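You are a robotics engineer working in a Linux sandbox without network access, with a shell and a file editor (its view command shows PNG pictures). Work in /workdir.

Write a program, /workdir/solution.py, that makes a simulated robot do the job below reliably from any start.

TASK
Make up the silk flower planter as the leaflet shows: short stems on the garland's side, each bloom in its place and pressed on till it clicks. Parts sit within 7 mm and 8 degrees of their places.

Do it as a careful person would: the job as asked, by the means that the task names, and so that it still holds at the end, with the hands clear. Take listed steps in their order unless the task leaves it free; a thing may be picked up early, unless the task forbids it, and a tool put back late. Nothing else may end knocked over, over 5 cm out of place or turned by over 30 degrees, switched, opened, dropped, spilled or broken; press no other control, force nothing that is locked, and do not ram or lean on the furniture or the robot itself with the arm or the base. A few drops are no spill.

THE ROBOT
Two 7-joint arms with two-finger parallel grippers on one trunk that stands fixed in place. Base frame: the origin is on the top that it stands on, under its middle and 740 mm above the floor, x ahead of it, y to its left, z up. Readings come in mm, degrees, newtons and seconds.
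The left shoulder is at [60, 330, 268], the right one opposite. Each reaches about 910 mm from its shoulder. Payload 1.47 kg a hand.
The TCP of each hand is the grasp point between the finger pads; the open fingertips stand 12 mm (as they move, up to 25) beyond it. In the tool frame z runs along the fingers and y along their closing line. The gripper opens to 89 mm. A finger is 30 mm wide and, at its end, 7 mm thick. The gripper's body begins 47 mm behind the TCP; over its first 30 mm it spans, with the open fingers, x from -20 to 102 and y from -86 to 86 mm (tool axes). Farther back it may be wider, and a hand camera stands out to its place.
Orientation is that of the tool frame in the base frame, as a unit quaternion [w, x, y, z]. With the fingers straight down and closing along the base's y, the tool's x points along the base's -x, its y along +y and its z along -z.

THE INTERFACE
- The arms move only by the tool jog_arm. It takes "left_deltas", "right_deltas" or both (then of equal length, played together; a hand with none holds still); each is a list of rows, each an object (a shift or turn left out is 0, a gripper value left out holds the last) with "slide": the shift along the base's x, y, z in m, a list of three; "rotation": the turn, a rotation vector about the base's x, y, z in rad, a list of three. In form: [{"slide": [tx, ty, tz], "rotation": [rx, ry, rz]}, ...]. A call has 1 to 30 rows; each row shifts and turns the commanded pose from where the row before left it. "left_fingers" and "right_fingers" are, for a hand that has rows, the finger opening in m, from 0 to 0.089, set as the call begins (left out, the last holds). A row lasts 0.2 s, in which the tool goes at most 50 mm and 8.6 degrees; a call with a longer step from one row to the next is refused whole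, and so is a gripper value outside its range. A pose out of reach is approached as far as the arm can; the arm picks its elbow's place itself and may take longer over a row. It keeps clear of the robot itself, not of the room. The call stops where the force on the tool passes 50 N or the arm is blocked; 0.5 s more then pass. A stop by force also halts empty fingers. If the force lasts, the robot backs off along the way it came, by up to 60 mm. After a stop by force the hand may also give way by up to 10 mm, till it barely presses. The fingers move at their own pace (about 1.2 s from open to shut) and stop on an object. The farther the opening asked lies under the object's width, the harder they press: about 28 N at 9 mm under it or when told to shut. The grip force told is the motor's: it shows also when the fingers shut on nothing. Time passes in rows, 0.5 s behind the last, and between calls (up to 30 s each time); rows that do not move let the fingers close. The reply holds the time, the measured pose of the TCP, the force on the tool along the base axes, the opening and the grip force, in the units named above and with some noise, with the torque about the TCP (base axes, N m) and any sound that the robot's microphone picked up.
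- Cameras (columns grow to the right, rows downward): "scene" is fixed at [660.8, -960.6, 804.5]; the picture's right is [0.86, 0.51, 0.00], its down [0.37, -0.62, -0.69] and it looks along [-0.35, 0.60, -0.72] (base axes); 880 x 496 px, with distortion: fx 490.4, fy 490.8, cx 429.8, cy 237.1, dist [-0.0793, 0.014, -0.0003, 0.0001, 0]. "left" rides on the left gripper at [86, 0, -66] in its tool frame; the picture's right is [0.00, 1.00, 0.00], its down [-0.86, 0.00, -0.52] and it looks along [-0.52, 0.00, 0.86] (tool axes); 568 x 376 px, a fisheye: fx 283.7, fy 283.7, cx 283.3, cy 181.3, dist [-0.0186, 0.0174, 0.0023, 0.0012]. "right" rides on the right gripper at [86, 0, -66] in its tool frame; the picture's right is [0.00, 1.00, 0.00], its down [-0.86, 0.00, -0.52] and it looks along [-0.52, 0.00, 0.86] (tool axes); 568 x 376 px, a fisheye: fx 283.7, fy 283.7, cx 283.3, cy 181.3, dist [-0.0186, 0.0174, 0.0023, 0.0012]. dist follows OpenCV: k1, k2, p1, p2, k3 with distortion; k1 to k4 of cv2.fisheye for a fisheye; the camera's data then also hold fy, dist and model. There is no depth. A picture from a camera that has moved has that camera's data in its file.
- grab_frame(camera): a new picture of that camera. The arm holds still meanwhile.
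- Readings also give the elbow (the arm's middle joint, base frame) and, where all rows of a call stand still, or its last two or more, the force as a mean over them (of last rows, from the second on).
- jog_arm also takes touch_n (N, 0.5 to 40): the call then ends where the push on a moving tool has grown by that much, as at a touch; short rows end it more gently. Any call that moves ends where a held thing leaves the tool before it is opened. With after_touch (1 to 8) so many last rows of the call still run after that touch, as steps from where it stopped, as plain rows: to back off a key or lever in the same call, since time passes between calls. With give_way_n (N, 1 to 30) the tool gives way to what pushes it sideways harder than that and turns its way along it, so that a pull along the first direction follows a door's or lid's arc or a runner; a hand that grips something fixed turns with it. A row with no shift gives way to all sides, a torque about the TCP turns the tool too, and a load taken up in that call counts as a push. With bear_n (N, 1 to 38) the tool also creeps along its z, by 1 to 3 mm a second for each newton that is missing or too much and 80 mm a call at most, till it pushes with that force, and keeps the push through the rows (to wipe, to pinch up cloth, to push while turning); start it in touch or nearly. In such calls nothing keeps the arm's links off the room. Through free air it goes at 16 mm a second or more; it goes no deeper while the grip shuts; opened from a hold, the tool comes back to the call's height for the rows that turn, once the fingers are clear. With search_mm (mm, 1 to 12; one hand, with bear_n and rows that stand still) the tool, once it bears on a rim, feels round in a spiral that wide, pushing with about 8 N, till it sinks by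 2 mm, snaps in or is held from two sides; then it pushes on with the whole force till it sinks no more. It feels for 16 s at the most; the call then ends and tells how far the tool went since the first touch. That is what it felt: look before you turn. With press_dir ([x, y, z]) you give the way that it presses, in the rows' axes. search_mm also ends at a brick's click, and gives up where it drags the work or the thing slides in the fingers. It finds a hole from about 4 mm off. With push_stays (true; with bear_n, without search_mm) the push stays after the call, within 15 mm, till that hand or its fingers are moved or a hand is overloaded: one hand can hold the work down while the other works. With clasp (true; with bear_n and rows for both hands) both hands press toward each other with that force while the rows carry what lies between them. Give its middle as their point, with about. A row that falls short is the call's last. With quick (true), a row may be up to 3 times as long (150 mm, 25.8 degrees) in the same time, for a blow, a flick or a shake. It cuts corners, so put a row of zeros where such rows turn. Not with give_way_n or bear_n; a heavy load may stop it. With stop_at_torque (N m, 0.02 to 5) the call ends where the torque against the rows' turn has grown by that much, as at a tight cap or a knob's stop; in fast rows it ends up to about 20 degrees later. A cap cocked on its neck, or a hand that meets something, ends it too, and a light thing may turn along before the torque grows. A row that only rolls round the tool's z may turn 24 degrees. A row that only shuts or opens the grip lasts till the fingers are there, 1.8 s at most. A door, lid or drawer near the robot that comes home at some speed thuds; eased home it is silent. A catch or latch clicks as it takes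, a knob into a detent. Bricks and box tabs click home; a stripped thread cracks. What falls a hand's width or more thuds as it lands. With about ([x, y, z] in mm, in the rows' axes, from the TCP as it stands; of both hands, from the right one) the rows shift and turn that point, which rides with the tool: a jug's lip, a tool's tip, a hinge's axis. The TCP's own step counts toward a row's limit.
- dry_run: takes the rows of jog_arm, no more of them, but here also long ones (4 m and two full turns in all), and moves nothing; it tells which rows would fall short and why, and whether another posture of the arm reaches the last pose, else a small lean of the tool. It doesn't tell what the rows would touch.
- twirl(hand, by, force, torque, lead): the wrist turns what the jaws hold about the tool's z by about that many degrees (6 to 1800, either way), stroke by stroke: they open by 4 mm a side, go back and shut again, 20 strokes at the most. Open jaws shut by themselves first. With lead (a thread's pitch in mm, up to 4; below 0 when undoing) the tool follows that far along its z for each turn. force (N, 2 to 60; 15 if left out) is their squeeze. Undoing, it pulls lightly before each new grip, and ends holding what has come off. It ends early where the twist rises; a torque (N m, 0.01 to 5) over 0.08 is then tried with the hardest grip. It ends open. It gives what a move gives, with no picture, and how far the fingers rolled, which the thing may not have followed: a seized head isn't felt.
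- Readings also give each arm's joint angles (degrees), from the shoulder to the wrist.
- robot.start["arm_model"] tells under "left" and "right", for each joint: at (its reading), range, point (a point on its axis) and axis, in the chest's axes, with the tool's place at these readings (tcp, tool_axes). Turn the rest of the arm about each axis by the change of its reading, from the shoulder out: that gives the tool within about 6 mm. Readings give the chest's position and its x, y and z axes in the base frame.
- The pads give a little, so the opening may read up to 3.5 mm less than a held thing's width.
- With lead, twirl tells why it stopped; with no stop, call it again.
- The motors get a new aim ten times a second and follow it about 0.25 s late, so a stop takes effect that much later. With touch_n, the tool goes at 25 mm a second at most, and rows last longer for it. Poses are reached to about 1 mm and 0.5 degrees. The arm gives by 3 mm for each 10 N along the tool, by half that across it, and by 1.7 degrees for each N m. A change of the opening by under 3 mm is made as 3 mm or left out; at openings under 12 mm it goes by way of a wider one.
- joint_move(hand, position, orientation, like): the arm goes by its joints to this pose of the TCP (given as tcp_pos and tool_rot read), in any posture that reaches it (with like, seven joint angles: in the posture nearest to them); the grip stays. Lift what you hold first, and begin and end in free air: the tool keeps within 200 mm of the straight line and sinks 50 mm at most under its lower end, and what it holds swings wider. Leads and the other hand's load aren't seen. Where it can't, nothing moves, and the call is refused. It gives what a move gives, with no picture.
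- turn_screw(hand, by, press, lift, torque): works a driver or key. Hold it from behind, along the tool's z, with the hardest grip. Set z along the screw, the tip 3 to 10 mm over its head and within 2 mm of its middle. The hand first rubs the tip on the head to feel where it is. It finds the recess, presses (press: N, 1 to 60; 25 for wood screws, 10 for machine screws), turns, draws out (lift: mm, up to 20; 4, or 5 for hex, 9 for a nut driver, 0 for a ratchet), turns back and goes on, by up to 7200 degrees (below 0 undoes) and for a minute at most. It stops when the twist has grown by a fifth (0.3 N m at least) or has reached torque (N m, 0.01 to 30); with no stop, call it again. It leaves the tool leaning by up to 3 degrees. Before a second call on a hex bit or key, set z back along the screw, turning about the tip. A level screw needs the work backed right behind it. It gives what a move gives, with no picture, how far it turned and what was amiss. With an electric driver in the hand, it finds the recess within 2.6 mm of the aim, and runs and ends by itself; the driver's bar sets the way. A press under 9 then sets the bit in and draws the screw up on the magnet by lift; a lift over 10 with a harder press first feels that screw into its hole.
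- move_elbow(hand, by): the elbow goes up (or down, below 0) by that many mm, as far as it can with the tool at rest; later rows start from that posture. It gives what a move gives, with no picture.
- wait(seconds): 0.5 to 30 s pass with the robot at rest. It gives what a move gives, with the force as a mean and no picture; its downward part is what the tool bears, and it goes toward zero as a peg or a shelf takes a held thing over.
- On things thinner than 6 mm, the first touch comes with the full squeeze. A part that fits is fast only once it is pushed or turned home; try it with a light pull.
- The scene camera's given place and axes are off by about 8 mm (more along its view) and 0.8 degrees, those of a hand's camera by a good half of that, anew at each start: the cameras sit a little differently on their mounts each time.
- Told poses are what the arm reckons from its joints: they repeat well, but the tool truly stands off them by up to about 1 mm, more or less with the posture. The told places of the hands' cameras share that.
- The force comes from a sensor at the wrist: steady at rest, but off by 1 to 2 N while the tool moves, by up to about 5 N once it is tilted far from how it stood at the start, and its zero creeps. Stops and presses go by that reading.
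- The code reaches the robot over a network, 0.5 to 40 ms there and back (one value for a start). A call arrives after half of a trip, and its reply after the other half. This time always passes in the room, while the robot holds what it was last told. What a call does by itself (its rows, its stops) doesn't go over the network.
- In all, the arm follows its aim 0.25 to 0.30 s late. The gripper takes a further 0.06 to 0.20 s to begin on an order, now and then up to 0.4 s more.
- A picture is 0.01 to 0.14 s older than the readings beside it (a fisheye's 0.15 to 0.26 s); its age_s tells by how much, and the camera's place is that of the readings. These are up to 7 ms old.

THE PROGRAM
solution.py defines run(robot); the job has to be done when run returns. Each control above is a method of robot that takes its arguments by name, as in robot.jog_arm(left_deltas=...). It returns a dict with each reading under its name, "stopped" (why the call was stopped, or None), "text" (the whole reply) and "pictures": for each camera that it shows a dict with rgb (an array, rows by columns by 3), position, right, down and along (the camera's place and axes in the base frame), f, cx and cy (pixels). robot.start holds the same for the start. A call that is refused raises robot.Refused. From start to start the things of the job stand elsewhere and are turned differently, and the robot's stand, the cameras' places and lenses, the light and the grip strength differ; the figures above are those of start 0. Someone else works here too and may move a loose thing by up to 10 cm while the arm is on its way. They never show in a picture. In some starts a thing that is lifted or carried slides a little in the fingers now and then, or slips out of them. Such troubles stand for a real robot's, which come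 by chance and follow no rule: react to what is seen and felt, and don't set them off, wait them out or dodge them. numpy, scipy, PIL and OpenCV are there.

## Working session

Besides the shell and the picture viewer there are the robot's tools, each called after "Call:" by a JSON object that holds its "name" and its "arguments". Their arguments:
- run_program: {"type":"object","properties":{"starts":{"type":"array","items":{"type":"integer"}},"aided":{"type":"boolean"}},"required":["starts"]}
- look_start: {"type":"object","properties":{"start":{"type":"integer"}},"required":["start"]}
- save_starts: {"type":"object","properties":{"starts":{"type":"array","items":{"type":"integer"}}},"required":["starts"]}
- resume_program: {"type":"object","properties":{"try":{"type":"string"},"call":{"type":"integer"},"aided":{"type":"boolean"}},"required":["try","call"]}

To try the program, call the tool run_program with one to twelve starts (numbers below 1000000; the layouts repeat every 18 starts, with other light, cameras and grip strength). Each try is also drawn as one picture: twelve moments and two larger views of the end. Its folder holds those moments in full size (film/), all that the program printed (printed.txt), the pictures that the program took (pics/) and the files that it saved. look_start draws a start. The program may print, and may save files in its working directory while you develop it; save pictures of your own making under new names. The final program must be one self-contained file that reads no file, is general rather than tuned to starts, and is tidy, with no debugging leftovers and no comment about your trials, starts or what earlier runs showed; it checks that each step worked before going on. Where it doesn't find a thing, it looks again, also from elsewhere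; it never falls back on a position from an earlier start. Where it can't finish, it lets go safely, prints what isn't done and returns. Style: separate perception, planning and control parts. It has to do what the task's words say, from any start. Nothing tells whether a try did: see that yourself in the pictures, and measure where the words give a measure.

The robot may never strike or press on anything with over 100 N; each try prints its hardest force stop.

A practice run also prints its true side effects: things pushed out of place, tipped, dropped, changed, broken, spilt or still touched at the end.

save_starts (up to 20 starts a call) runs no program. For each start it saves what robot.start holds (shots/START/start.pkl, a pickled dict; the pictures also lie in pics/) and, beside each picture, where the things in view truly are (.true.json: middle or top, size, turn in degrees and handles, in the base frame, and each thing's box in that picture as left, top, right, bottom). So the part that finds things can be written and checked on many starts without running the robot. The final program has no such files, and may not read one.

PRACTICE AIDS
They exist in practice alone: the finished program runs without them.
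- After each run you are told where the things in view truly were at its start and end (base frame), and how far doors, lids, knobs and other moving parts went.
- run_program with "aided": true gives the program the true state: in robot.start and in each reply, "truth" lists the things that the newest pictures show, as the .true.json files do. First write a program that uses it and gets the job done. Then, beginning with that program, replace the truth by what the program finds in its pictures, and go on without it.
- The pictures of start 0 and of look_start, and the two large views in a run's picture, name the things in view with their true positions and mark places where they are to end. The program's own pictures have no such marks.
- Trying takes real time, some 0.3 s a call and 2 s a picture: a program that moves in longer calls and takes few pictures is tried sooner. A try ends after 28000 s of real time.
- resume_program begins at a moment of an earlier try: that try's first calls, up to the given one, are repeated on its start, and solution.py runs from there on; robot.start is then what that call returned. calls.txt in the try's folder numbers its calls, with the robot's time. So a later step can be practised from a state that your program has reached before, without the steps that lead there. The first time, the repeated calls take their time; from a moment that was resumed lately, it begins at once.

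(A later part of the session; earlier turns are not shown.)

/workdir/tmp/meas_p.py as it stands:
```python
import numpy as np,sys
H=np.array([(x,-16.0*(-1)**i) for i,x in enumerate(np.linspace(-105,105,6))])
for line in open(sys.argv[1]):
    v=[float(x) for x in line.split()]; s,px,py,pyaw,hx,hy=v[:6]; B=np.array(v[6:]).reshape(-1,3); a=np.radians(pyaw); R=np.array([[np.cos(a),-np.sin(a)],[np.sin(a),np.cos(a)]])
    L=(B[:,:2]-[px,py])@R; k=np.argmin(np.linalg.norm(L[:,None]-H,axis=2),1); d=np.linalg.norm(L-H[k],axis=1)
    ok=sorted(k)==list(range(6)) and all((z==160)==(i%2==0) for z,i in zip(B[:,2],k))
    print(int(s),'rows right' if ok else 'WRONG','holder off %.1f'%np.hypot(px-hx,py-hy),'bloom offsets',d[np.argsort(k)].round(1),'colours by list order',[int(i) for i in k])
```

Call:
{"name": "run_program", "arguments": {"starts": [156,157,158,159,160,161,162,163,164,165,166,167]}}

```text
start 156: the program ran to its end; ended at 1210 s after 766 calls; force stops 0; side effects: none; picture: runs/060_start156/film.png
truly, at the start (base frame, mm): garland planter middle [343.0, 252.0, 26.0], turned -138.0 degrees; stem holder middle [425.0, 188.0, 31.0], turned -136.0 degrees; short stem middle [419.0, 555.0, 12.0], turned 134.0 degrees; long stem middle [597.0, 453.0, 94.0], turned -135.0 degrees; short stem middle [681.0, 527.0, 12.0], turned -15.0 degrees; long stem middle [617.0, 337.0, 8.0], turned -40.0 degrees; short stem middle [344.0, 410.0, 12.0], turned -171.0 degrees; long stem middle [649.0, 329.0, 13.0], turned 50.0 degrees; silk bloom middle [342.0, 18.0, 20.0], turned 142.0 degrees; silk bloom middle [209.0, 245.0, 20.0], turned -130.0 degrees; silk bloom middle [292.0, 61.0, 20.0], turned 131.0 degrees; silk bloom middle [249.0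, -40.0, 20.0], turned 56.0 degrees; silk bloom middle [78.0, 124.0, 20.0], turned -2.0 degrees; silk bloom middle [121.0, 201.0, 20.0], turned 90.0 degrees; planter leaflet middle [673.0, 108.0, 133.0], turned -146.0 degrees; bloom board middle [166.0, 67.0, 12.0], turned -135.0 degrees
truly, at the end (base frame, mm): garland planter middle [342.0, 254.0, 26.0], turned -139.0 degrees; stem holder middle [343.0, 253.0, 39.0], turned -139.0 degrees; short stem middle [411.0, 330.0, 87.0], turned -105.0 degrees; long stem middle [402.0, 277.0, 114.0], turned -77.0 degrees; short stem middle [285.0, 229.0, 87.0], turned 98.0 degrees; long stem middle [277.0, 176.0, 115.0], turned 74.0 degrees; short stem middle [347.0, 275.0, 87.0], turned -112.0 degrees; long stem middle [336.0, 230.0, 115.0], turned 157.0 degrees; silk bloom middle [286.0, 224.0, 160.0], turned 120.0 degrees; silk bloom middle [276.0, 172.0, 215.0], turned 126.0 degrees; silk bloom middle [348.0, 279.0, 160.0], turned -41.0 degrees; silk bloom middle [342.0, 229.0, 215.0], turned 100.0 degrees; silk bloom middle [412.0, 334.0, 160.0], turned 91.0 degrees; silk bloom middle [401.0, 279.0, 215.0], turned 134.0 degrees
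Trouble: the load has slipped out of the left hand.
Trouble: the load has slipped out of the left hand.
The planter is made up.

start 157: the program ran to its end; ended at 1037 s after 688 calls; force stops 0; side effects: none; picture: runs/060_start157/film.png
truly, at the start (base frame, mm): garland planter middle [368.0, -297.0, 26.0], turned -45.0 degrees; stem holder middle [434.0, -226.0, 31.0], turned -43.0 degrees; short stem middle [255.0, 36.0, 9.0], turned -36.0 degrees; long stem middle [144.0, -135.0, 39.0], turned -135.0 degrees; short stem middle [245.0, -299.0, 12.0], turned -28.0 degrees; long stem middle [336.0, 0.0, 8.0], turned 56.0 degrees; short stem middle [84.0, -201.0, 12.0], turned 130.0 degrees; long stem middle [159.0, -268.0, 8.0], turned -167.0 degrees; silk bloom middle [496.0, -508.0, 20.0], turned 4.0 degrees; silk bloom middle [670.0, -426.0, 20.0], turned 147.0 degrees; silk bloom middle [501.0, -406.0, 30.0], turned 135.0 degrees; silk bloom middle [343.0, -416.0, 20.0], turned -40.0 degrees; silk bloom middle [558.0, -602.0, 20.0], turned 152.0 degrees; silk bloom middle [581.0, -315.0, 20.0], turned 36.0 degrees; bloom board middle [569.0, -470.0, 12.0], turned -45.0 degrees; stem block middle [202.0, -103.0, 18.0], turned -45.0 degrees
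truly, at the end (base frame, mm): garland planter middle [368.0, -296.0, 26.0], turned -45.0 degrees; stem holder middle [367.0, -296.0, 39.0], turned -45.0 degrees; short stem middle [338.0, -290.0, 87.0], turned 142.0 degrees; long stem middle [332.0, -236.0, 115.0], turned 104.0 degrees; short stem middle [402.0, -348.0, 87.0], turned 75.0 degrees; long stem middle [389.0, -298.0, 115.0], turned 166.0 degrees; short stem middle [277.0, -237.0, 87.0], turned -138.0 degrees; long stem middle [452.0, -364.0, 115.0], turned -119.0 degrees; silk bloom middle [400.0, -352.0, 160.0], turned -12.0 degrees; silk bloom middle [333.0, -240.0, 215.0], turned 72.0 degrees; silk bloom middle [341.0, -293.0, 160.0], turned 76.0 degrees; silk bloom middle [393.0, -299.0, 215.0], turned 30.0 degrees; silk bloom middle [280.0, -233.0, 160.0], turned 26.0 degrees; silk bloom middle [457.0, -361.0, 215.0], turned 22.0 degrees
Trouble: the holder is no longer where it was seen.
The planter is made up.

start 158: the program ran to its end; ended at 1155 s after 731 calls; force stops 0; side effects: none; picture: runs/060_start158/film.png
truly, at the start (base frame, mm): garland planter middle [389.0, -307.0, 26.0], turned 134.0 degrees; stem holder middle [384.0, -104.0, 31.0], turned -59.0 degrees; short stem middle [119.0, -159.0, 9.0], turned 66.0 degrees; long stem middle [18.0, -135.0, 8.0], turned 1.0 degrees; short stem middle [197.0, -390.0, 9.0], turned 155.0 degrees; long stem middle [204.0, 36.0, 11.0], turned 134.0 degrees; short stem middle [250.0, -441.0, 9.0], turned -131.0 degrees; long stem middle [525.0, -227.0, 11.0], turned -167.0 degrees; silk bloom middle [605.0, -636.0, 20.0], turned -89.0 degrees; silk bloom middle [554.0, -313.0, 20.0], turned 154.0 degrees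; silk bloom middle [677.0, -414.0, 20.0], turned 78.0 degrees; silk bloom middle [697.0, -499.0, 20.0], turned -46.0 degrees; silk bloom middle [414.0, -465.0, 20.0], turned 61.0 degrees; silk bloom middle [513.0, -468.0, 30.0], turned 105.0 degrees; planter leaflet middle [544.0, 36.0, 133.0], turned -45.0 degrees; bloom board middle [569.0, -470.0, 12.0], turned -45.0 degrees
truly, at the end (base frame, mm): garland planter middle [386.0, -309.0, 26.0], turned 135.0 degrees; stem holder middle [385.0, -310.0, 39.0], turned -45.0 degrees; short stem middle [409.0, -309.0, 87.0], turned 115.0 degrees; long stem middle [298.0, -250.0, 115.0], turned -100.0 degrees; short stem middle [354.0, -258.0, 87.0], turned -79.0 degrees; long stem middle [354.0, -308.0, 115.0], turned -153.0 degrees; short stem middle [467.0, -369.0, 87.0], turned 121.0 degrees; long stem middle [416.0, -369.0, 115.0], turned -144.0 degrees; silk bloom middle [469.0, -373.0, 160.0], turned -172.0 degrees; silk bloom middle [422.0, -368.0, 215.0], turned 155.0 degrees; silk bloom middle [411.0, -313.0, 160.0], turned 33.0 degrees; silk bloom middle [358.0, -306.0, 215.0], turned 119.0 degrees; silk bloom middle [355.0, -253.0, 160.0], turned 166.0 degrees; silk bloom middle [299.0, -246.0, 215.0], turned 165.0 degrees
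Trouble: the fingers came to a stop 8 mm short of the holder.
Trouble: the load has slipped out of the right hand.
The planter is made up.

start 159: the program ran to its end; ended at 984 s after 629 calls; force stops 0; side effects: none; picture: runs/060_start159/film.png
truly, at the start (base frame, mm): garland planter middle [331.0, 255.0, 26.0], turned -133.0 degrees; stem holder middle [417.0, 191.0, 31.0], turned -135.0 degrees; short stem middle [539.0, 306.0, 12.0], turned 80.0 degrees; long stem middle [601.0, 279.0, 11.0], turned -147.0 degrees; short stem middle [678.0, 452.0, 9.0], turned 135.0 degrees; long stem middle [646.0, 372.0, 8.0], turned 142.0 degrees; short stem middle [472.0, 556.0, 12.0], turned 31.0 degrees; long stem middle [305.0, 464.0, 11.0], turned -165.0 degrees; silk bloom middle [273.0, 69.0, 20.0], turned -15.0 degrees; silk bloom middle [260.0, -24.0, 20.0], turned 177.0 degrees; silk bloom middle [100.0, -70.0, 20.0], turned -70.0 degrees; silk bloom middle [400.0, 69.0, 20.0], turned 68.0 degrees; silk bloom middle [174.0, 246.0, 20.0], turned -120.0 degrees; planter leaflet middle [580.0, 36.0, 133.0], turned -137.0 degrees; stem block middle [534.0, 435.0, 18.0], turned -135.0 degrees; bloom board middle [166.0, 67.0, 12.0], turned -135.0 degrees
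truly, at the end (base frame, mm): garland planter middle [329.0, 257.0, 26.0], turned -134.0 degrees; stem holder middle [330.0, 257.0, 39.0], turned -134.0 degrees; short stem middle [276.0, 218.0, 87.0], turned -71.0 degrees; long stem middle [382.0, 291.0, 115.0], turned 172.0 degrees; short stem middle [329.0, 282.0, 87.0], turned -165.0 degrees; long stem middle [322.0, 231.0, 115.0], turned 164.0 degrees; short stem middle [388.0, 341.0, 87.0], turned -127.0 degrees; long stem middle [271.0, 174.0, 115.0], turned 58.0 degrees; silk bloom middle [274.0, 223.0, 160.0], turned 127.0 degrees; silk bloom middle [389.0, 288.0, 215.0], turned -107.0 degrees; silk bloom middle [333.0, 283.0, 160.0], turned 131.0 degrees; silk bloom middle [326.0, 230.0, 215.0], turned -114.0 degrees; silk bloom middle [390.0, 346.0, 160.0], turned 113.0 degrees; silk bloom middle [269.0, 170.0, 215.0], turned -30.0 degrees
The planter is made up.

start 160: the program ran to its end; ended at 941 s after 631 calls; force stops 0; side effects: none; picture: runs/060_start160/film.png
truly, at the start (base frame, mm): garland planter middle [339.0, 269.0, 26.0], turned -135.0 degrees; stem holder middle [397.0, 185.0, 31.0], turned -134.0 degrees; short stem middle [278.0, 334.0, 12.0], turned 59.0 degrees; long stem middle [438.0, 553.0, 14.0], turned -122.0 degrees; short stem middle [373.0, 547.0, 9.0], turned 12.0 degrees; long stem middle [553.0, 409.0, 94.0], turned -135.0 degrees; short stem middle [529.0, 172.0, 12.0], turned 60.0 degrees; long stem middle [635.0, 329.0, 11.0], turned -170.0 degrees; silk bloom middle [216.0, 126.0, 30.0], turned -132.0 degrees; silk bloom middle [167.0, 226.0, 20.0], turned -55.0 degrees; silk bloom middle [297.0, 38.0, 20.0], turned 66.0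 degrees; silk bloom middle [114.0, 148.0, 20.0], turned 129.0 degrees; silk bloom middle [187.0, -61.0, 20.0], turned 58.0 degrees; silk bloom middle [79.0, 81.0, 20.0], turned -78.0 degrees; planter leaflet middle [618.0, 27.0, 133.0], turned -140.0 degrees; bloom board middle [166.0, 67.0, 12.0], turned -135.0 degrees
truly, at the end (base frame, mm): garland planter middle [338.0, 271.0, 26.0], turned -135.0 degrees; stem holder middle [337.0, 270.0, 39.0], turned -135.0 degrees; short stem middle [400.0, 351.0, 87.0], turned -102.0 degrees; long stem middle [399.0, 301.0, 114.0], turned -18.0 degrees; short stem middle [277.0, 236.0, 87.0], turned -148.0 degrees; long stem middle [272.0, 180.0, 115.0], turned -108.0 degrees; short stem middle [342.0, 291.0, 87.0], turned -83.0 degrees; long stem middle [329.0, 244.0, 115.0], turned 169.0 degrees; silk bloom middle [402.0, 358.0, 160.0], turned 3.0 degrees; silk bloom middle [397.0, 303.0, 215.0], turned 56.0 degrees; silk bloom middle [341.0, 296.0, 160.0], turned 179.0 degrees; silk bloom middle [333.0, 243.0, 215.0], turned 158.0 degrees; silk bloom middle [281.0, 240.0, 160.0], turned 153.0 degrees; silk bloom middle [273.0, 184.0, 215.0], turned -131.0 degrees
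The planter is made up.

start 161: the program ran to its end; ended at 1315 s after 815 calls; force stops 0; side effects: none; picture: runs/060_start161/film.png
truly, at the start (base frame, mm): garland planter middle [336.0, 252.0, 26.0], turned -132.0 degrees; stem holder middle [417.0, 191.0, 31.0], turned -135.0 degrees; short stem middle [335.0, 515.0, 12.0], turned 144.0 degrees; long stem middle [585.0, 322.0, 11.0], turned 174.0 degrees; short stem middle [628.0, 417.0, 12.0], turned 58.0 degrees; long stem middle [411.0, 575.0, 11.0], turned 44.0 degrees; short stem middle [215.0, 295.0, 12.0], turned 27.0 degrees; long stem middle [483.0, 147.0, 11.0], turned -103.0 degrees; silk bloom middle [129.0, 176.0, 20.0], turned -34.0 degrees; silk bloom middle [125.0, 77.0, 30.0], turned -132.0 degrees; silk bloom middle [235.0, 20.0, 17.0], turned 10.0 degrees; silk bloom middle [311.0, 1.0, 20.0], turned -72.0 degrees; silk bloom middle [385.0, 52.0, 20.0], turned 116.0 degrees; silk bloom middle [184.0, -65.0, 20.0], turned 123.0 degrees; stem block middle [534.0, 435.0, 18.0], turned -135.0 degrees; planter leaflet middle [572.0, 36.0, 133.0], turned -135.0 degrees
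truly, at the end (base frame, mm): garland planter middle [334.0, 254.0, 26.0], turned -133.0 degrees; stem holder middle [334.0, 254.0, 39.0], turned -132.0 degrees; short stem middle [338.0, 276.0, 87.0], turned -75.0 degrees; long stem middle [330.0, 231.0, 115.0], turned 143.0 degrees; short stem middle [279.0, 214.0, 87.0], turned -109.0 degrees; long stem middle [384.0, 291.0, 115.0], turned 166.0 degrees; short stem middle [395.0, 338.0, 87.0], turned -73.0 degrees; long stem middle [274.0, 169.0, 115.0], turned 127.0 degrees; silk bloom middle [280.0, 218.0, 160.0], turned 149.0 degrees; silk bloom middle [280.0, 166.0, 215.0], turned -147.0 degrees; silk bloom middle [337.0, 280.0, 160.0], turned 143.0 degrees; silk bloom middle [336.0, 228.0, 215.0], turned 10.0 degrees; silk bloom middle [394.0, 342.0, 160.0], turned -10.0 degrees; silk bloom middle [388.0, 290.0, 215.0], turned 168.0 degrees
Trouble: the short stem sticks 6 mm above its place.
Trouble: the load has slipped out of the left hand.
The planter is made up.

start 162: the program ran to its end; ended at 979 s after 633 calls; force stops 0; side effects: none; picture: runs/060_start162/film.png
truly, at the start (base frame, mm): garland planter middle [323.0, -425.0, 26.0], turned -132.0 degrees; stem holder middle [441.0, -217.0, 31.0], turned 149.0 degrees; short stem middle [164.0, -197.0, 12.0], turned -41.0 degrees; long stem middle [217.0, 60.0, 11.0], turned -24.0 degrees; short stem middle [182.0, -128.0, 66.0], turned -45.0 degrees; long stem middle [61.0, -202.0, 11.0], turned -40.0 degrees; short stem middle [269.0, -274.0, 12.0], turned -155.0 degrees; long stem middle [311.0, -34.0, 11.0], turned -87.0 degrees; silk bloom middle [551.0, -592.0, 20.0], turned -121.0 degrees; silk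 bloom middle [494.0, -547.0, 20.0], turned 102.0 degrees; silk bloom middle [702.0, -412.0, 20.0], turned -176.0 degrees; silk bloom middle [631.0, -378.0, 20.0], turned -142.0 degrees; silk bloom middle [531.0, -377.0, 30.0], turned -38.0 degrees; silk bloom middle [663.0, -575.0, 20.0], turned -35.0 degrees; planter leaflet middle [550.0, -11.0, 133.0], turned -45.0 degrees; stem block middle [202.0, -103.0, 18.0], turned -45.0 degrees
truly, at the end (base frame, mm): garland planter middle [324.0, -425.0, 26.0], turned -133.0 degrees; stem holder middle [324.0, -425.0, 39.0], turned 47.0 degrees; short stem middle [328.0, -404.0, 87.0], turned -69.0 degrees; long stem middle [317.0, -448.0, 115.0], turned 147.0 degrees; short stem middle [384.0, -342.0, 87.0], turned -84.0 degrees; long stem middle [259.0, -513.0, 115.0], turned -179.0 degrees; short stem middle [268.0, -464.0, 87.0], turned -93.0 degrees; long stem middle [375.0, -389.0, 115.0], turned 163.0 degrees; silk bloom middle [269.0, -460.0, 160.0], turned -18.0 degrees; silk bloom middle [382.0, -392.0, 215.0], turned 146.0 degrees; silk bloom middle [326.0, -399.0, 160.0], turned -161.0 degrees; silk bloom middle [321.0, -451.0, 215.0], turned 92.0 degrees; silk bloom middle [384.0, -338.0, 160.0], turned -39.0 degrees; silk bloom middle [264.0, -513.0, 215.0], turned 27.0 degrees
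The planter is made up.

start 163: the program ran to its end; ended at 907 s after 613 calls; force stops 0; side effects: none; picture: runs/060_start163/film.png
truly, at the start (base frame, mm): garland planter middle [322.0, -246.0, 26.0], turned -46.0 degrees; stem holder middle [411.0, -211.0, 31.0], turned -45.0 degrees; short stem middle [396.0, -51.0, 12.0], turned 151.0 degrees; long stem middle [311.0, -36.0, 11.0], turned 70.0 degrees; short stem middle [147.0, -93.0, 66.0], turned -45.0 degrees; long stem middle [138.0, -214.0, 11.0], turned -75.0 degrees; short stem middle [231.0, 16.0, 12.0], turned 129.0 degrees; long stem middle [296.0, 173.0, 14.0], turned -173.0 degrees; silk bloom middle [332.0, -389.0, 20.0], turned -20.0 degrees; silk bloom middle [621.0, -345.0, 20.0], turned -51.0 degrees; silk bloom middle [627.0, -542.0, 20.0], turned 14.0 degrees; silk bloom middle [497.0, -399.0, 30.0], turned -70.0 degrees; silk bloom middle [290.0, -327.0, 20.0], turned -129.0 degrees; silk bloom middle [441.0, -503.0, 20.0], turned -175.0 degrees; planter leaflet middle [549.0, 12.0, 133.0], turned -47.0 degrees; bloom board middle [545.0, -449.0, 12.0], turned -44.0 degrees
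truly, at the end (base frame, mm): garland planter middle [324.0, -245.0, 26.0], turned -46.0 degrees; stem holder middle [323.0, -244.0, 39.0], turned -46.0 degrees; short stem middle [356.0, -295.0, 87.0], turned 96.0 degrees; long stem middle [405.0, -308.0, 115.0], turned 179.0 degrees; short stem middle [243.0, -182.0, 87.0], turned -31.0 degrees; long stem middle [289.0, -190.0, 115.0], turned -119.0 degrees; short stem middle [299.0, -235.0, 87.0], turned 78.0 degrees; long stem middle [351.0, -244.0, 115.0], turned 89.0 degrees; silk bloom middle [356.0, -300.0, 160.0], turned -101.0 degrees; silk bloom middle [411.0, -310.0, 215.0], turned -110.0 degrees; silk bloom middle [298.0, -239.0, 160.0], turned -7.0 degrees; silk bloom middle [354.0, -249.0, 215.0], turned -54.0 degrees; silk bloom middle [239.0, -180.0, 160.0], turned 128.0 degrees; silk bloom middle [293.0, -183.0, 215.0], turned -138.0 degrees
The planter is made up.

start 164: the program ran to its end; ended at 976 s after 640 calls; force stops 0; side effects: none; picture: runs/060_start164/film.png
truly, at the start (base frame, mm): garland planter middle [325.0, -326.0, 26.0], turned -128.0 degrees; stem holder middle [426.0, -141.0, 31.0], turned 141.0 degrees; short stem middle [297.0, 9.0, 12.0], turned 7.0 degrees; long stem middle [183.0, -39.0, 94.0], turned -45.0 degrees; short stem middle [105.0, -199.0, 12.0], turned 105.0 degrees; long stem middle [287.0, -103.0, 8.0], turned -150.0 degrees; short stem middle [119.0, 38.0, 12.0], turned 101.0 degrees; long stem middle [199.0, -258.0, 11.0], turned 44.0 degrees; silk bloom middle [757.0, -438.0, 20.0], turned 102.0 degrees; silk bloom middle [492.0, -349.0, 20.0], turned 169.0 degrees; silk bloom middle [549.0, -590.0, 20.0], turned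 58.0 degrees; silk bloom middle [631.0, -369.0, 20.0], turned 58.0 degrees; silk bloom middle [375.0, -433.0, 20.0], turned 174.0 degrees; silk bloom middle [601.0, -470.0, 30.0], turned -27.0 degrees; planter leaflet middle [612.0, -86.0, 133.0], turned -48.0 degrees; stem block middle [202.0, -103.0, 18.0], turned -45.0 degrees
truly, at the end (base frame, mm): garland planter middle [326.0, -326.0, 26.0], turned -128.0 degrees; stem holder middle [324.0, -326.0, 39.0], turned 52.0 degrees; short stem middle [325.0, -303.0, 87.0], turned -74.0 degrees; long stem middle [322.0, -354.0, 115.0], turned -128.0 degrees; short stem middle [379.0, -238.0, 87.0], turned -68.0 degrees; long stem middle [271.0, -422.0, 115.0], turned -144.0 degrees; short stem middle [272.0, -369.0, 87.0], turned -106.0 degrees; long stem middle [371.0, -284.0, 115.0], turned 164.0 degrees; silk bloom middle [378.0, -235.0, 160.0], turned -31.0 degrees; silk bloom middle [375.0, -286.0, 215.0], turned 169.0 degrees; silk bloom middle [323.0, -297.0, 160.0], turned 112.0 degrees; silk bloom middle [324.0, -349.0, 215.0], turned -47.0 degrees; silk bloom middle [275.0, -364.0, 160.0], turned -60.0 degrees; silk bloom middle [277.0, -419.0, 215.0], turned -130.0 degrees
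The planter is made up.

start 165: the program ran to its end; ended at 1757 s after 1136 calls; force stops 0; side effects: none; picture: runs/060_start165/film.png
truly, at the start (base frame, mm): garland planter middle [352.0, 277.0, 26.0], turned -136.0 degrees; stem holder middle [417.0, 191.0, 31.0], turned -135.0 degrees; short stem middle [723.0, 430.0, 12.0], turned -51.0 degrees; long stem middle [734.0, 297.0, 8.0], turned -93.0 degrees; short stem middle [577.0, 343.0, 12.0], turned -163.0 degrees; long stem middle [381.0, 486.0, 11.0], turned -19.0 degrees; short stem middle [447.0, 540.0, 12.0], turned 22.0 degrees; long stem middle [259.0, 384.0, 11.0], turned 8.0 degrees; silk bloom middle [169.0, 182.0, 20.0], turned -69.0 degrees; silk bloom middle [272.0, -26.0, 20.0], turned 175.0 degrees; silk bloom middle [301.0, 65.0, 20.0], turned -59.0 degrees; silk bloom middle [42.0, 109.0, 20.0], turned -81.0 degrees; silk bloom middle [462.0, 115.0, 20.0], turned 135.0 degrees; silk bloom middle [183.0, -90.0, 20.0], turned 159.0 degrees; planter leaflet middle [598.0, 35.0, 133.0], turned -137.0 degrees; bloom board middle [166.0, 67.0, 12.0], turned -135.0 degrees
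truly, at the end (base frame, mm): garland planter middle [352.0, 277.0, 26.0], turned -136.0 degrees; stem holder middle [351.0, 277.0, 39.0], turned -136.0 degrees; short stem middle [294.0, 240.0, 87.0], turned -99.0 degrees; long stem middle [289.0, 196.0, 115.0], turned 82.0 degrees; short stem middle [415.0, 357.0, 87.0], turned -99.0 degrees; long stem middle [404.0, 311.0, 115.0], turned 171.0 degrees; short stem middle [356.0, 298.0, 87.0], turned -79.0 degrees; long stem middle [343.0, 255.0, 114.0], turned 144.0 degrees; silk bloom middle [173.0, 300.0, 20.0], turned 67.0 degrees; silk bloom middle [291.0, 190.0, 215.0], turned -147.0 degrees; silk bloom middle [356.0, 302.0, 160.0], turned 76.0 degrees; silk bloom middle [345.0, 254.0, 215.0], turned -81.0 degrees; silk bloom middle [415.0, 361.0, 160.0], turned -163.0 degrees; silk bloom middle [409.0, 313.0, 215.0], turned -131.0 degrees
Trouble: the yellow bloom is no longer where it was seen.
Trouble: no way is found to bring the yellow bloom to its place.
Trouble: no way is found to bring the yellow bloom to its place.
Trouble: no way is found to bring the yellow bloom to its place.
Trouble: no way is found to bring the yellow bloom to its place.
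Trouble: no way is found to bring the yellow bloom to its place.
Trouble: no way is found to bring the yellow bloom to its place.
Trouble: no way is found to bring the yellow bloom to its place.
Trouble: no way is found to bring the yellow bloom to its place.
Trouble: no way is found to bring the yellow bloom to its place.
Trouble: no way is found to bring the yellow bloom to its place.
Trouble: no way is found to bring the yellow bloom to its place.
Trouble: no way is found to bring the yellow bloom to its place.
Trouble: no way is found to bring the yellow bloom to its place.
Trouble: no way is found to bring the yellow bloom to its place.
Not done: yellow.

start 166: the program ran to its end; ended at 1259 s after 784 calls; force stops 0; side effects: none; picture: runs/060_start166/film.png
truly, at the start (base frame, mm): garland planter middle [351.0, 265.0, 26.0], turned -133.0 degrees; stem holder middle [422.0, 156.0, 31.0], turned 32.0 degrees; short stem middle [205.0, 343.0, 12.0], turned 63.0 degrees; long stem middle [711.0, 435.0, 11.0], turned -148.0 degrees; short stem middle [606.0, 312.0, 12.0], turned -37.0 degrees; long stem middle [339.0, 489.0, 11.0], turned 54.0 degrees; short stem middle [487.0, 526.0, 12.0], turned 54.0 degrees; long stem middle [784.0, 345.0, 8.0], turned 50.0 degrees; silk bloom middle [169.0, 12.0, 30.0], turned 16.0 degrees; silk bloom middle [175.0, 181.0, 20.0], turned 167.0 degrees; silk bloom middle [238.0, -38.0, 20.0], turned -88.0 degrees; silk bloom middle [90.0, -46.0, 20.0], turned -105.0 degrees; silk bloom middle [297.0, 24.0, 20.0], turned 6.0 degrees; silk bloom middle [102.0, 141.0, 20.0], turned 69.0 degrees; planter leaflet middle [543.0, 13.0, 133.0], turned -134.0 degrees; stem block middle [534.0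, 435.0, 18.0], turned -135.0 degrees
truly, at the end (base frame, mm): garland planter middle [351.0, 264.0, 26.0], turned -133.0 degrees; stem holder middle [350.0, 264.0, 39.0], turned 47.0 degrees; short stem middle [354.0, 285.0, 87.0], turned -80.0 degrees; long stem middle [344.0, 239.0, 115.0], turned 149.0 degrees; short stem middle [409.0, 349.0, 87.0], turned -122.0 degrees; long stem middle [402.0, 300.0, 115.0], turned 174.0 degrees; short stem middle [290.0, 230.0, 87.0], turned 175.0 degrees; long stem middle [285.0, 177.0, 115.0], turned 176.0 degrees; silk bloom middle [411.0, 354.0, 160.0], turned 101.0 degrees; silk bloom middle [409.0, 299.0, 215.0], turned -117.0 degrees; silk bloom middle [353.0, 290.0, 160.0], turned 112.0 degrees; silk bloom middle [348.0, 237.0, 215.0], turned -17.0 degrees; silk bloom middle [294.0, 230.0, 160.0], turned 100.0 degrees; silk bloom middle [290.0, 177.0, 215.0], turned 75.0 degrees
Trouble: the load has slipped out of the left hand.
Trouble: the short stem is no longer in the hand.
The planter is made up.

start 167: the program ran to its end; ended at 1035 s after 668 calls; force stops 0; side effects: none; picture: runs/060_start167/film.png
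truly, at the start (base frame, mm): garland planter middle [339.0, 269.0, 26.0], turned -135.0 degrees; stem holder middle [496.0, 221.0, 31.0], turned -142.0 degrees; short stem middle [365.0, 587.0, 12.0], turned -12.0 degrees; long stem middle [630.0, 420.0, 11.0], turned 49.0 degrees; short stem middle [620.0, 348.0, 12.0], turned 14.0 degrees; long stem middle [262.0, 378.0, 11.0], turned -135.0 degrees; short stem middle [411.0, 448.0, 12.0], turned -71.0 degrees; long stem middle [510.0, 365.0, 94.0], turned -135.0 degrees; silk bloom middle [194.0, -70.0, 20.0], turned 178.0 degrees; silk bloom middle [242.0, 68.0, 20.0], turned -70.0 degrees; silk bloom middle [378.0, 104.0, 20.0], turned -48.0 degrees; silk bloom middle [183.0, 359.0, 20.0], turned -97.0 degrees; silk bloom middle [81.0, -43.0, 20.0], turned -62.0 degrees; silk bloom middle [82.0, 137.0, 17.0], turned -149.0 degrees; planter leaflet middle [638.0, 58.0, 133.0], turned -125.0 degrees; stem block middle [534.0, 435.0, 18.0], turned -135.0 degrees
truly, at the end (base frame, mm): garland planter middle [340.0, 269.0, 26.0], turned -135.0 degrees; stem holder middle [339.0, 268.0, 39.0], turned -135.0 degrees; short stem middle [402.0, 349.0, 87.0], turned -89.0 degrees; long stem middle [333.0, 245.0, 115.0], turned 152.0 degrees; short stem middle [343.0, 290.0, 87.0], turned -82.0 degrees; long stem middle [271.0, 185.0, 114.0], turned 169.0 degrees; short stem middle [284.0, 231.0, 87.0], turned -79.0 degrees; long stem middle [397.0, 298.0, 115.0], turned -56.0 degrees; silk bloom middle [402.0, 354.0, 160.0], turned -39.0 degrees; silk bloom middle [395.0, 302.0, 215.0], turned -19.0 degrees; silk bloom middle [342.0, 295.0, 160.0], turned 59.0 degrees; silk bloom middle [340.0, 244.0, 215.0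], turned -138.0 degrees; silk bloom middle [283.0, 236.0, 160.0], turned 103.0 degrees; silk bloom middle [274.0, 186.0, 215.0], turned -179.0 degrees
The planter is made up.
```

```bash
cd /workdir && md5sum solution.py && cat > tmp/m060.txt <<'EOF'
156 342 254 -139 343 253 286 224 160 276 172 215 348 279 160 342 229 215 412 334 160 401 279 215
157 368 -296 -45 367 -296 400 -352 160 333 -240 215 341 -293 160 393 -299 215 280 -233 160 457 -361 215
158 386 -309 135 385 -310 469 -373 160 422 -368 215 411 -313 160 358 -306 215 355 -253 160 299 -246 215
159 329 257 -134 330 257 274 223 160 389 288 215 333 283 160 326 230 215 390 346 160 269 170 215
160 338 271 -135 337 270 402 358 160 397 303 215 341 296 160 333 243 215 281 240 160 273 184 215
161 334 254 -133 334 254 280 218 160 280 166 215 337 280 160 336 228 215 394 342 160 388 290 215
162 324 -425 -133 324 -425 269 -460 160 382 -392 215 326 -399 160 321 -451 215 384 -338 160 264 -513 215
163 324 -245 -46 323 -244 356 -300 160 411 -310 215 298 -239 160 354 -249 215 239 -180 160 293 -183 215
164 326 -326 -128 324 -326 378 -235 160 375 -286 215 323 -297 160 324 -349 215 275 -364 160 277 -419 215
166 351 264 -133 350 264 411 354 160 409 299 215 353 290 160 348 237 215 294 230 160 290 177 215
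167 340 269 -135 339 268 402 354 160 395 302 215 342 295 160 340 244 215 283 236 160 274 186 215
EOF
python3 tmp/meas_p.py tmp/m060.txt; ls runs/060_start165/pics | grep png | tr '\n' ' ' | cut -c1-3500; ls shots | tr '\n' ' ' | cut -c1-600
```

```text
1df4cf2d2dd6ed606140b423b0bc00a8  solution.py
156 rows right holder off 1.4 bloom offsets [1.6 4.4 1.1 5.4 2.2 2.9] colours by list order [4, 5, 2, 3, 0, 1]
157 rows right holder off 1.0 bloom offsets [2.4 1.8 1.  1.3 1.2 4. ] colours by list order [4, 1, 2, 3, 0, 5]
158 rows right holder off 1.4 bloom offsets [2.8 4.2 1.3 1.9 2.2 1.4] colours by list order [0, 1, 2, 3, 4, 5]
159 rows right holder off 1.0 bloom offsets [2.4 5.7 0.9 0.8 0.3 1.5] colours by list order [4, 1, 2, 3, 0, 5]
160 rows right holder off 1.4 bloom offsets [1.8 3.4 1.3 2.3 2.5 2.5] colours by list order [0, 1, 2, 3, 4, 5]
161 rows right holder off 0.0 bloom offsets [0.3 1.1 0.5 4.6 1.1 5.9] colours by list order [4, 5, 2, 3, 0, 1]
162 rows right holder off 0.0 bloom offsets [0.7 4.  0.7 0.5 0.4 0.3] colours by list order [4, 1, 2, 3, 0, 5]
163 rows right holder off 1.4 bloom offsets [0.8 5.7 2.  3.9 1.5 2.6] colours by list order [4, 5, 2, 3, 0, 1]
164 rows right holder off 2.0 bloom offsets [1.6 2.4 4.2 3.8 1.8 3.1] colours by list order [0, 1, 2, 3, 4, 5]
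166 rows right holder off 1.0 bloom offsets [2.3 3.3 0.7 0.8 2.6 1.3] colours by list order [0, 1, 2, 3, 4, 5]
167 rows right holder off 1.4 bloom offsets [1.1 0.9 1.5 3.7 1.2 4. ] colours by list order [0, 1, 2, 3, 4, 5]
000_left.png 000_right.png 000_scene.png 002_scene.png 007_left.png 012_left.png 016_left.png 019_left.png 024_left.png 028_left.png 033_left.png 038_left.png 043_left.png 048_left.png 053_left.png 058_left.png 062_left.png 066_left.png 071_left.png 075_left.png 078_left.png 082_left.png 087_left.png 095_left.png 099_left.png 1001_scene.png 1004_left.png 1007_left.png 1010_left.png 1014_left.png 1017_left.png 1020_left.png 1024_left.png 1027_left.png 1031_left.png 1035_left.png 1037_scene.png 1040_left.png 1043_left.png 1046_left.png 104_left.png 1050_left.png 1053_left.png 1057_left.png 1060_left.png 1064_left.png 1067_left.png 1072_left.png 1074_scene.png 1077_left.png 1080_left.png 1083_left.png 1087_left.png 1090_left.png 1094_left.png 1098_left.png 1102_left.png 1107_left.png 1112_left.png 1114_scene.png 1117_left.png 1120_left.png 1124_left.png 1127_left.png 1131_left.png 1134_left.png 1138_left.png 1142_left.png 1146_left.png 1151_left.png 1153_scene.png 1156_left.png 1159_left.png 1162_left.png 1165_left.png 1169_left.png 1173_left.png 1176_left.png 1180_left.png 1185_left.png 118_left.png 1190_left.png 125_right.png 130_right.png 133_right.png 140_left.png 145_left.png 151_left.png 160_left.png 164_left.png 169_left.png 178_left.png 181_left.png 186_left.png 190_left.png 196_left.png 205_left.png 208_left.png 213_left.png 222_left.png 225_left.png 230_left.png 233_left.png 237_left.png 248_left.png 255_left.png 258_left.png 262_left.png 272_left.png 275_left.png 280_left.png 289_left.png 292_left.png 295_left.png 298_left.png 303_left.png 310_left.png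 314_left.png 321_left.png 330_left.png 334_left.png 337_left.png 342_left.png 348_left.png 358_left.png 361_left.png 365_left.png 378_left.png 382_left.png 387_left.png 391_left.png 395_left.png 405_left.png 409_left.png 415_left.png 424_left.png 427_left.png 434_left.png 438_left.png 442_left.png 451_left.png 454_left.png 458_left.png 475_left.png 478_left.png 482_left.png 490_left.png 493_left.png 497_left.png 515_left.png 519_left.png 524_left.png 532_left.png 535_left.png 539_left.png 555_left.png 558_left.png 562_left.png 572_left.png 576_left.png 580_left.png 601_left.png 604_left.png 608_left.png 617_left.png 620_left.png 624_left.png 646_left.png 649_left.png 653_left.png 655_scene.png 659_left.png 662_left.png 665_left.png 669_left.png 672_left.png 676_left.png 680_left.png 684_left.png 688_left.png 693_left.png 695_scene.png 698_left.png 702_left.png 705_left.png 708_left.png 711_left.png 715_left.png 718_left.png 722_left.png 726_left.png 731_left.png 734_scene.png 737_left.png 741_left.png 744_left.png 747_left.png 751_left.png 754_left.png 758_left.png 762_left.png 766_left.png 769_left.png 771_scene.png 774_left.png 777_left.png 780_left.png 784_left.png 788_left.png 791_left.png 796_left.png 799_left.png 804_left.png 808_left.png 811_scene.png 814_left.png 817_left.png 821_left.png 825_left.png 829_left.png 832_left.png 837_left.png 840_left.png 844_left.png 849_left.png 851_scene.png 854_left.png 857_left.png 860_left.png 863_left.png 866_left.png 871_left.png 876_left.png 881_left.png 884_left.png 889_left.png 891_scene.png 894_left.png 898_left.png 901_left.png 904_left.png 907_left.png 911_left.png 914_left.png 917_left.png 921_left.png 925_left.png 927_scene.png 930_left.png 933_left.png 936_left.png 939_left.png 943_left.png 946_left.png 949_left.png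 953_left.png 958_left.png 962_left.png 964_scene.png 967_left.png 970_left.png 973_left.png 976_left.png 980_le
0 1 10 1008 1009 1010 1011 1012 1013 1014 1015 1016 1017 1018 1019 1020 1021 1022 1023 1024 1025 1026 1027 1028 1029 1030 1031 1032 1033 1034 1035 1036 1037 1038 1039 1040 1041 1042 1043 1044 1045 1046 1047 1048 1049 1050 1051 1052 1053 1054 1055 1056 1057 1058 1059 1060 1061 1062 1063 1064 1065 1066 1067 1068 1069 1070 1071 1072 1073 1074 1075 1076 1077 1078 1079 1080 1081 1082 1083 1084 1085 1086 1087 1088 1089 1090 1091 1092 1093 1094 1095 1096 1097 1098 1099 11 1100 1101 1102 1103 1104 1105 1106 1107 1108 1109 1110 1111 1112 1113 1114 1115 1116 1117 1118 1119 1120 1121 1122 1123 1124 1125 
```

View /workdir/runs/060_start165/film.png

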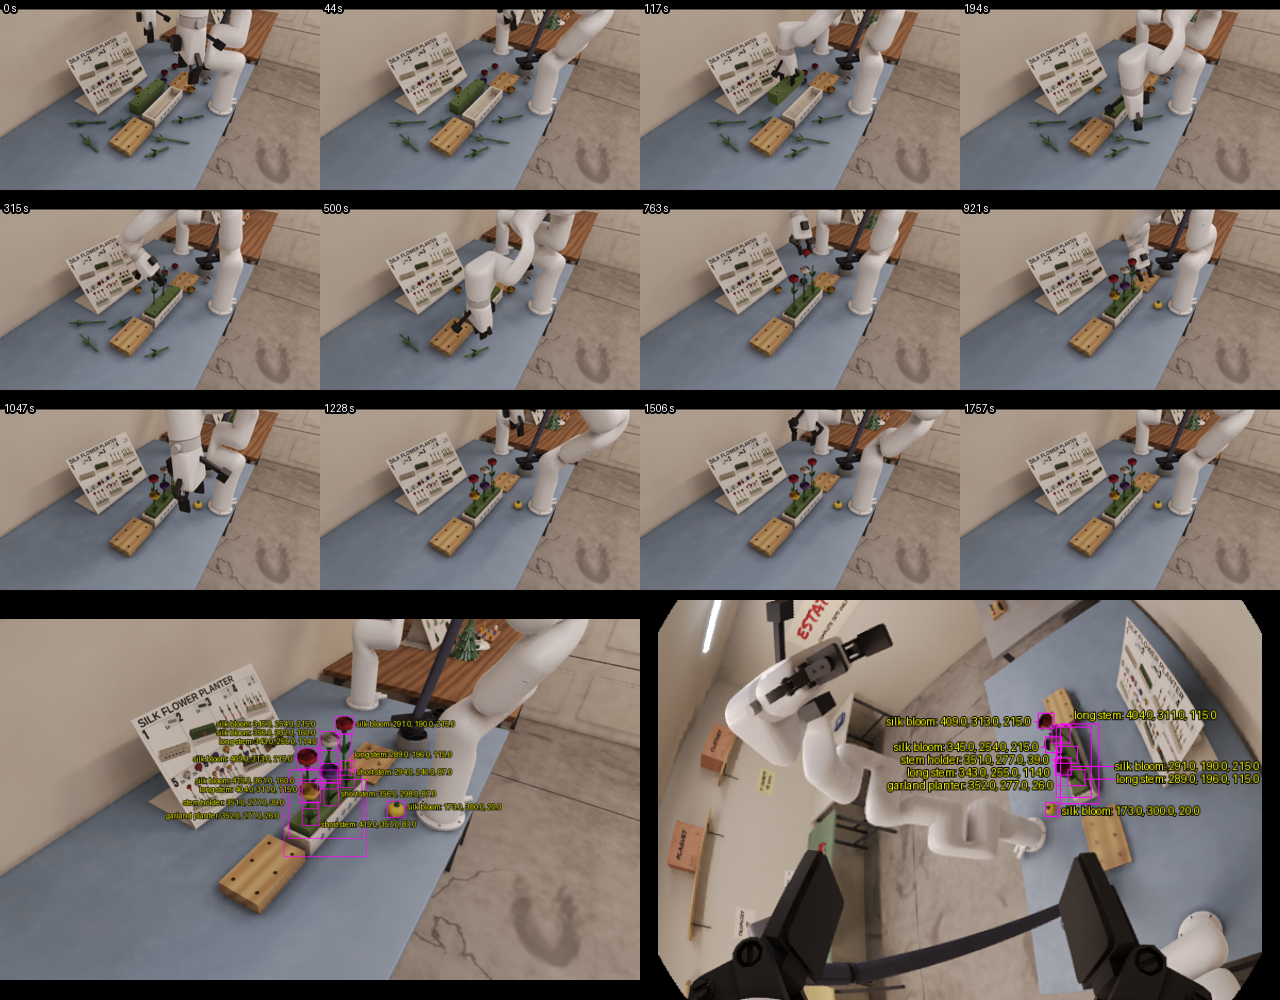

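Call:
{"name": "save_starts", "arguments": {"starts": [165]}}

```text
shots/165: start.pkl, pics/000_scene.true.json, pics/000_right.true.json, pics/000_left.true.json
```

```bash
cd /workdir && md5sum solution.py && cat src/*.py | md5sum && ls && wc -l src/*.py && cat tmp/clean.py && cat tmp/t125b.py
```

```text
1df4cf2d2dd6ed606140b423b0bc00a8  solution.py
1df4cf2d2dd6ed606140b423b0bc00a8  -
__pycache__
build.sh
pics
runs
shots
solution.py
src
src_bak1
src_bak10
src_bak11
src_bak12
src_bak13
src_bak14
src_bak2
src_bak3
src_bak4
src_bak5
src_bak6
src_bak7
src_bak8
src_bak9
start0
tmp
   134 src/a_head.py
   286 src/b_kit.py
   222 src/c_view.py
   302 src/d_fit.py
   265 src/e_find.py
   206 src/f_scene.py
    67 src/k_kin.py
    48 src/l_body.py
   119 src/m_world.py
   126 src/n_route.py
   100 src/o_look.py
   460 src/p_grasp.py
   158 src/r_rig.py
   543 src/s_job.py
  3036 total
exec(open('/workdir/tmp/dev.py').read())
import json
from PIL import Image
def picture(f):
    pic=json.load(open(f.replace('.png','.json'))); pic['rgb']=np.asarray(Image.open(f).convert('RGB')); return pic
class Clean:
    def __init__(s,run,start):
        s.dir=f'/workdir/runs/{run}_start{start}/pics/'
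        s.start=pickle.load(open(f'/workdir/shots/{start}/start.pkl','rb'))
        s.rig=Rig(Fake(s.start['arm_model'],s.start))
        s.files=sorted(glob.glob(s.dir+'*.png'),key=lambda f:int(os.path.basename(f).split('_')[0]))
        s.num={int(os.path.basename(f).split('_')[0]):f for f in s.files}
        sc=[f for f in s.files if 'scene' in f]
        s.overview=View(picture(sc[0]),s.rig.cameras['scene'],POLE_SPHERES); s.table=find_table(s.overview)
    def view(s,n,opening=88):
        f=s.num[n]; cam=f.split('_')[-1][:-4]; pic=picture(f)
        axes=np.column_stack([pic['right'],pic['down'],pic['along']])
        tool=Pose(pic['position'],Rotation.from_matrix(axes).as_matrix())*HAND_EYE.inverse()
        g=placed_spheres(hand_spheres(opening),tool)+[0,0,0,2]
        arms=[np.column_stack([b.centres,b.radii+6]) for h in HANDS for b in s.rig.solids(h,0)[:1]]
        v=View(pic,s.rig.cameras[cam],np.vstack([POLE_SPHERES,g]+arms),None,g); v.tool=tool; v.number=n; v.cam=cam
        return v
    def views(s,a,b,cam=None):
        return [s.view(n) for n,f in s.num.items() if a<=n<=b and 'scene' not in f and (cam is None or cam in f)]
    def scene(s):
        feet=[Turned(level(a),UP,[(0,75),(300,75)]) for a in s.rig.shoulders]
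        return Scene(s.table,CAMERA_POLE+feet)
    def calibrate(s,V,floor=PLANTER_FLOOR):
        h=find_crate('holder',V,s.table,least=0.5,floor=floor)
        for cam in {v.camera for v in V}:
            for reach in (18,5): h2,n=fit_holes(h,[v for v in V if v.camera is cam],[cam],reach)
            print('calib',n,cam.correction)
    def planner(s,sc,order=('left','right')):
        st={}
        for h in order:
            st[h]=Space(s.rig.arms[h],hand_spheres(50),[],s.rig.solids(other(h))[:1]),s.rig.joints(h)
        return Planner(sc,st,[])
exec(open('/workdir/tmp/clean.py').read())
C=Clean('048',125)
V0=C.views(9,100,'left')
h=find_crate('holder',V0,C.table,least=0.5)
for reach in (18,5): h,n=fit_holes(h,V0,[V0[0].camera],reach)
for a,b in ((962,998),):
    V=C.views(a,b,'left'); C.table=measure_table(C.table,V); print(C.table.low,C.table.high)
    sc=C.scene(); sc.garland_known=True
    for yaw in (-133,47):
        sc.crates={'holder':Crate('holder',upright((337,252,8),yaw),True)}
        if np.mean([presence(sc.place(k,stem_for(k)),V,sc.walls()) for k in range(6)])>0.7: break
    for k in range(6): sc.mount(k,sc.place(k,stem_for(k)))
    for st in STEPS[3:]:
        for k,kind in st.items():
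            if kind!='purple': sc.mount(k,sc.place(k,kind))
    sc.take_stock(V); print(sc.unseen(),len(sc.mounted),[(p.kind,p.middle,round(p.lean)) for p in sc.loose])
    t=time.time(); pl=C.planner(sc).next_move('purple',sc.place(2,'purple')); print('  ->',pl and (pl.hand,pl.thing.kind,pl.mounting,round(pl.cost),pl.place.middle),round(time.time()-t))
b=sc.loose[0]; lf=sc.crates['leaflet']
print('wall',sc.table.high[1]-sc.table.frame.into(b.middle)[1],'in leaflet frame',lf.pose.into(b.middle),lf.solids()[0].distance(b.middle))
P=C.planner(sc)
for label,room in (('all',sc.room([b])),('no leaflet',sc.room([b,lf])),('no wall',sc.room([b])[2:])):
    for fam in holds(b,False):
        n=[len(free_goals(room+KEEP_OUT,hand_spheres(h.opening),h.tool_poses(b))) for h in fam]
        vs=[visits(room,h,b,sunk(b)+14) for h in fam]
        v=sum(vs,[])
        print(label,round(np.degrees(np.arctan2(-fam[0].load.axis[0],-fam[0].load.axis[2]))),n,[len(x) for x in vs],[(x:=best_visit(s.among(room+[TABLE_TOP]),q,v,True)) and round(x.cost) for s,q in P.stations.values()])
W=C.views(896,896)+C.views(939,939)+C.views(962,1037)
W=[v for v in W if v.read(v.classes,v.pixels(b.middle))&(PURPLE|GREEN|OLIVE)][:6]
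ims=[]
for v in W:
    im=overlay(v,[b],3); c=lf.solids()[0].corners()
    for i in range(8):
        for j in range(i):
            if bin(i^j).count('1')==1:
                for x,y in (v.pixels(np.linspace(c[i],c[j],150))*3).astype(int): cv2.circle(im,(int(x),int(y)),1,(255,0,0),-1)
    x,y=(v.pixels(b.middle)*3).astype(int); im=cv2.copyMakeBorder(im,300,300,300,300,0); ims.append(im[y+50:y+550,x+50:x+550])
mont(ims,3,1)
```

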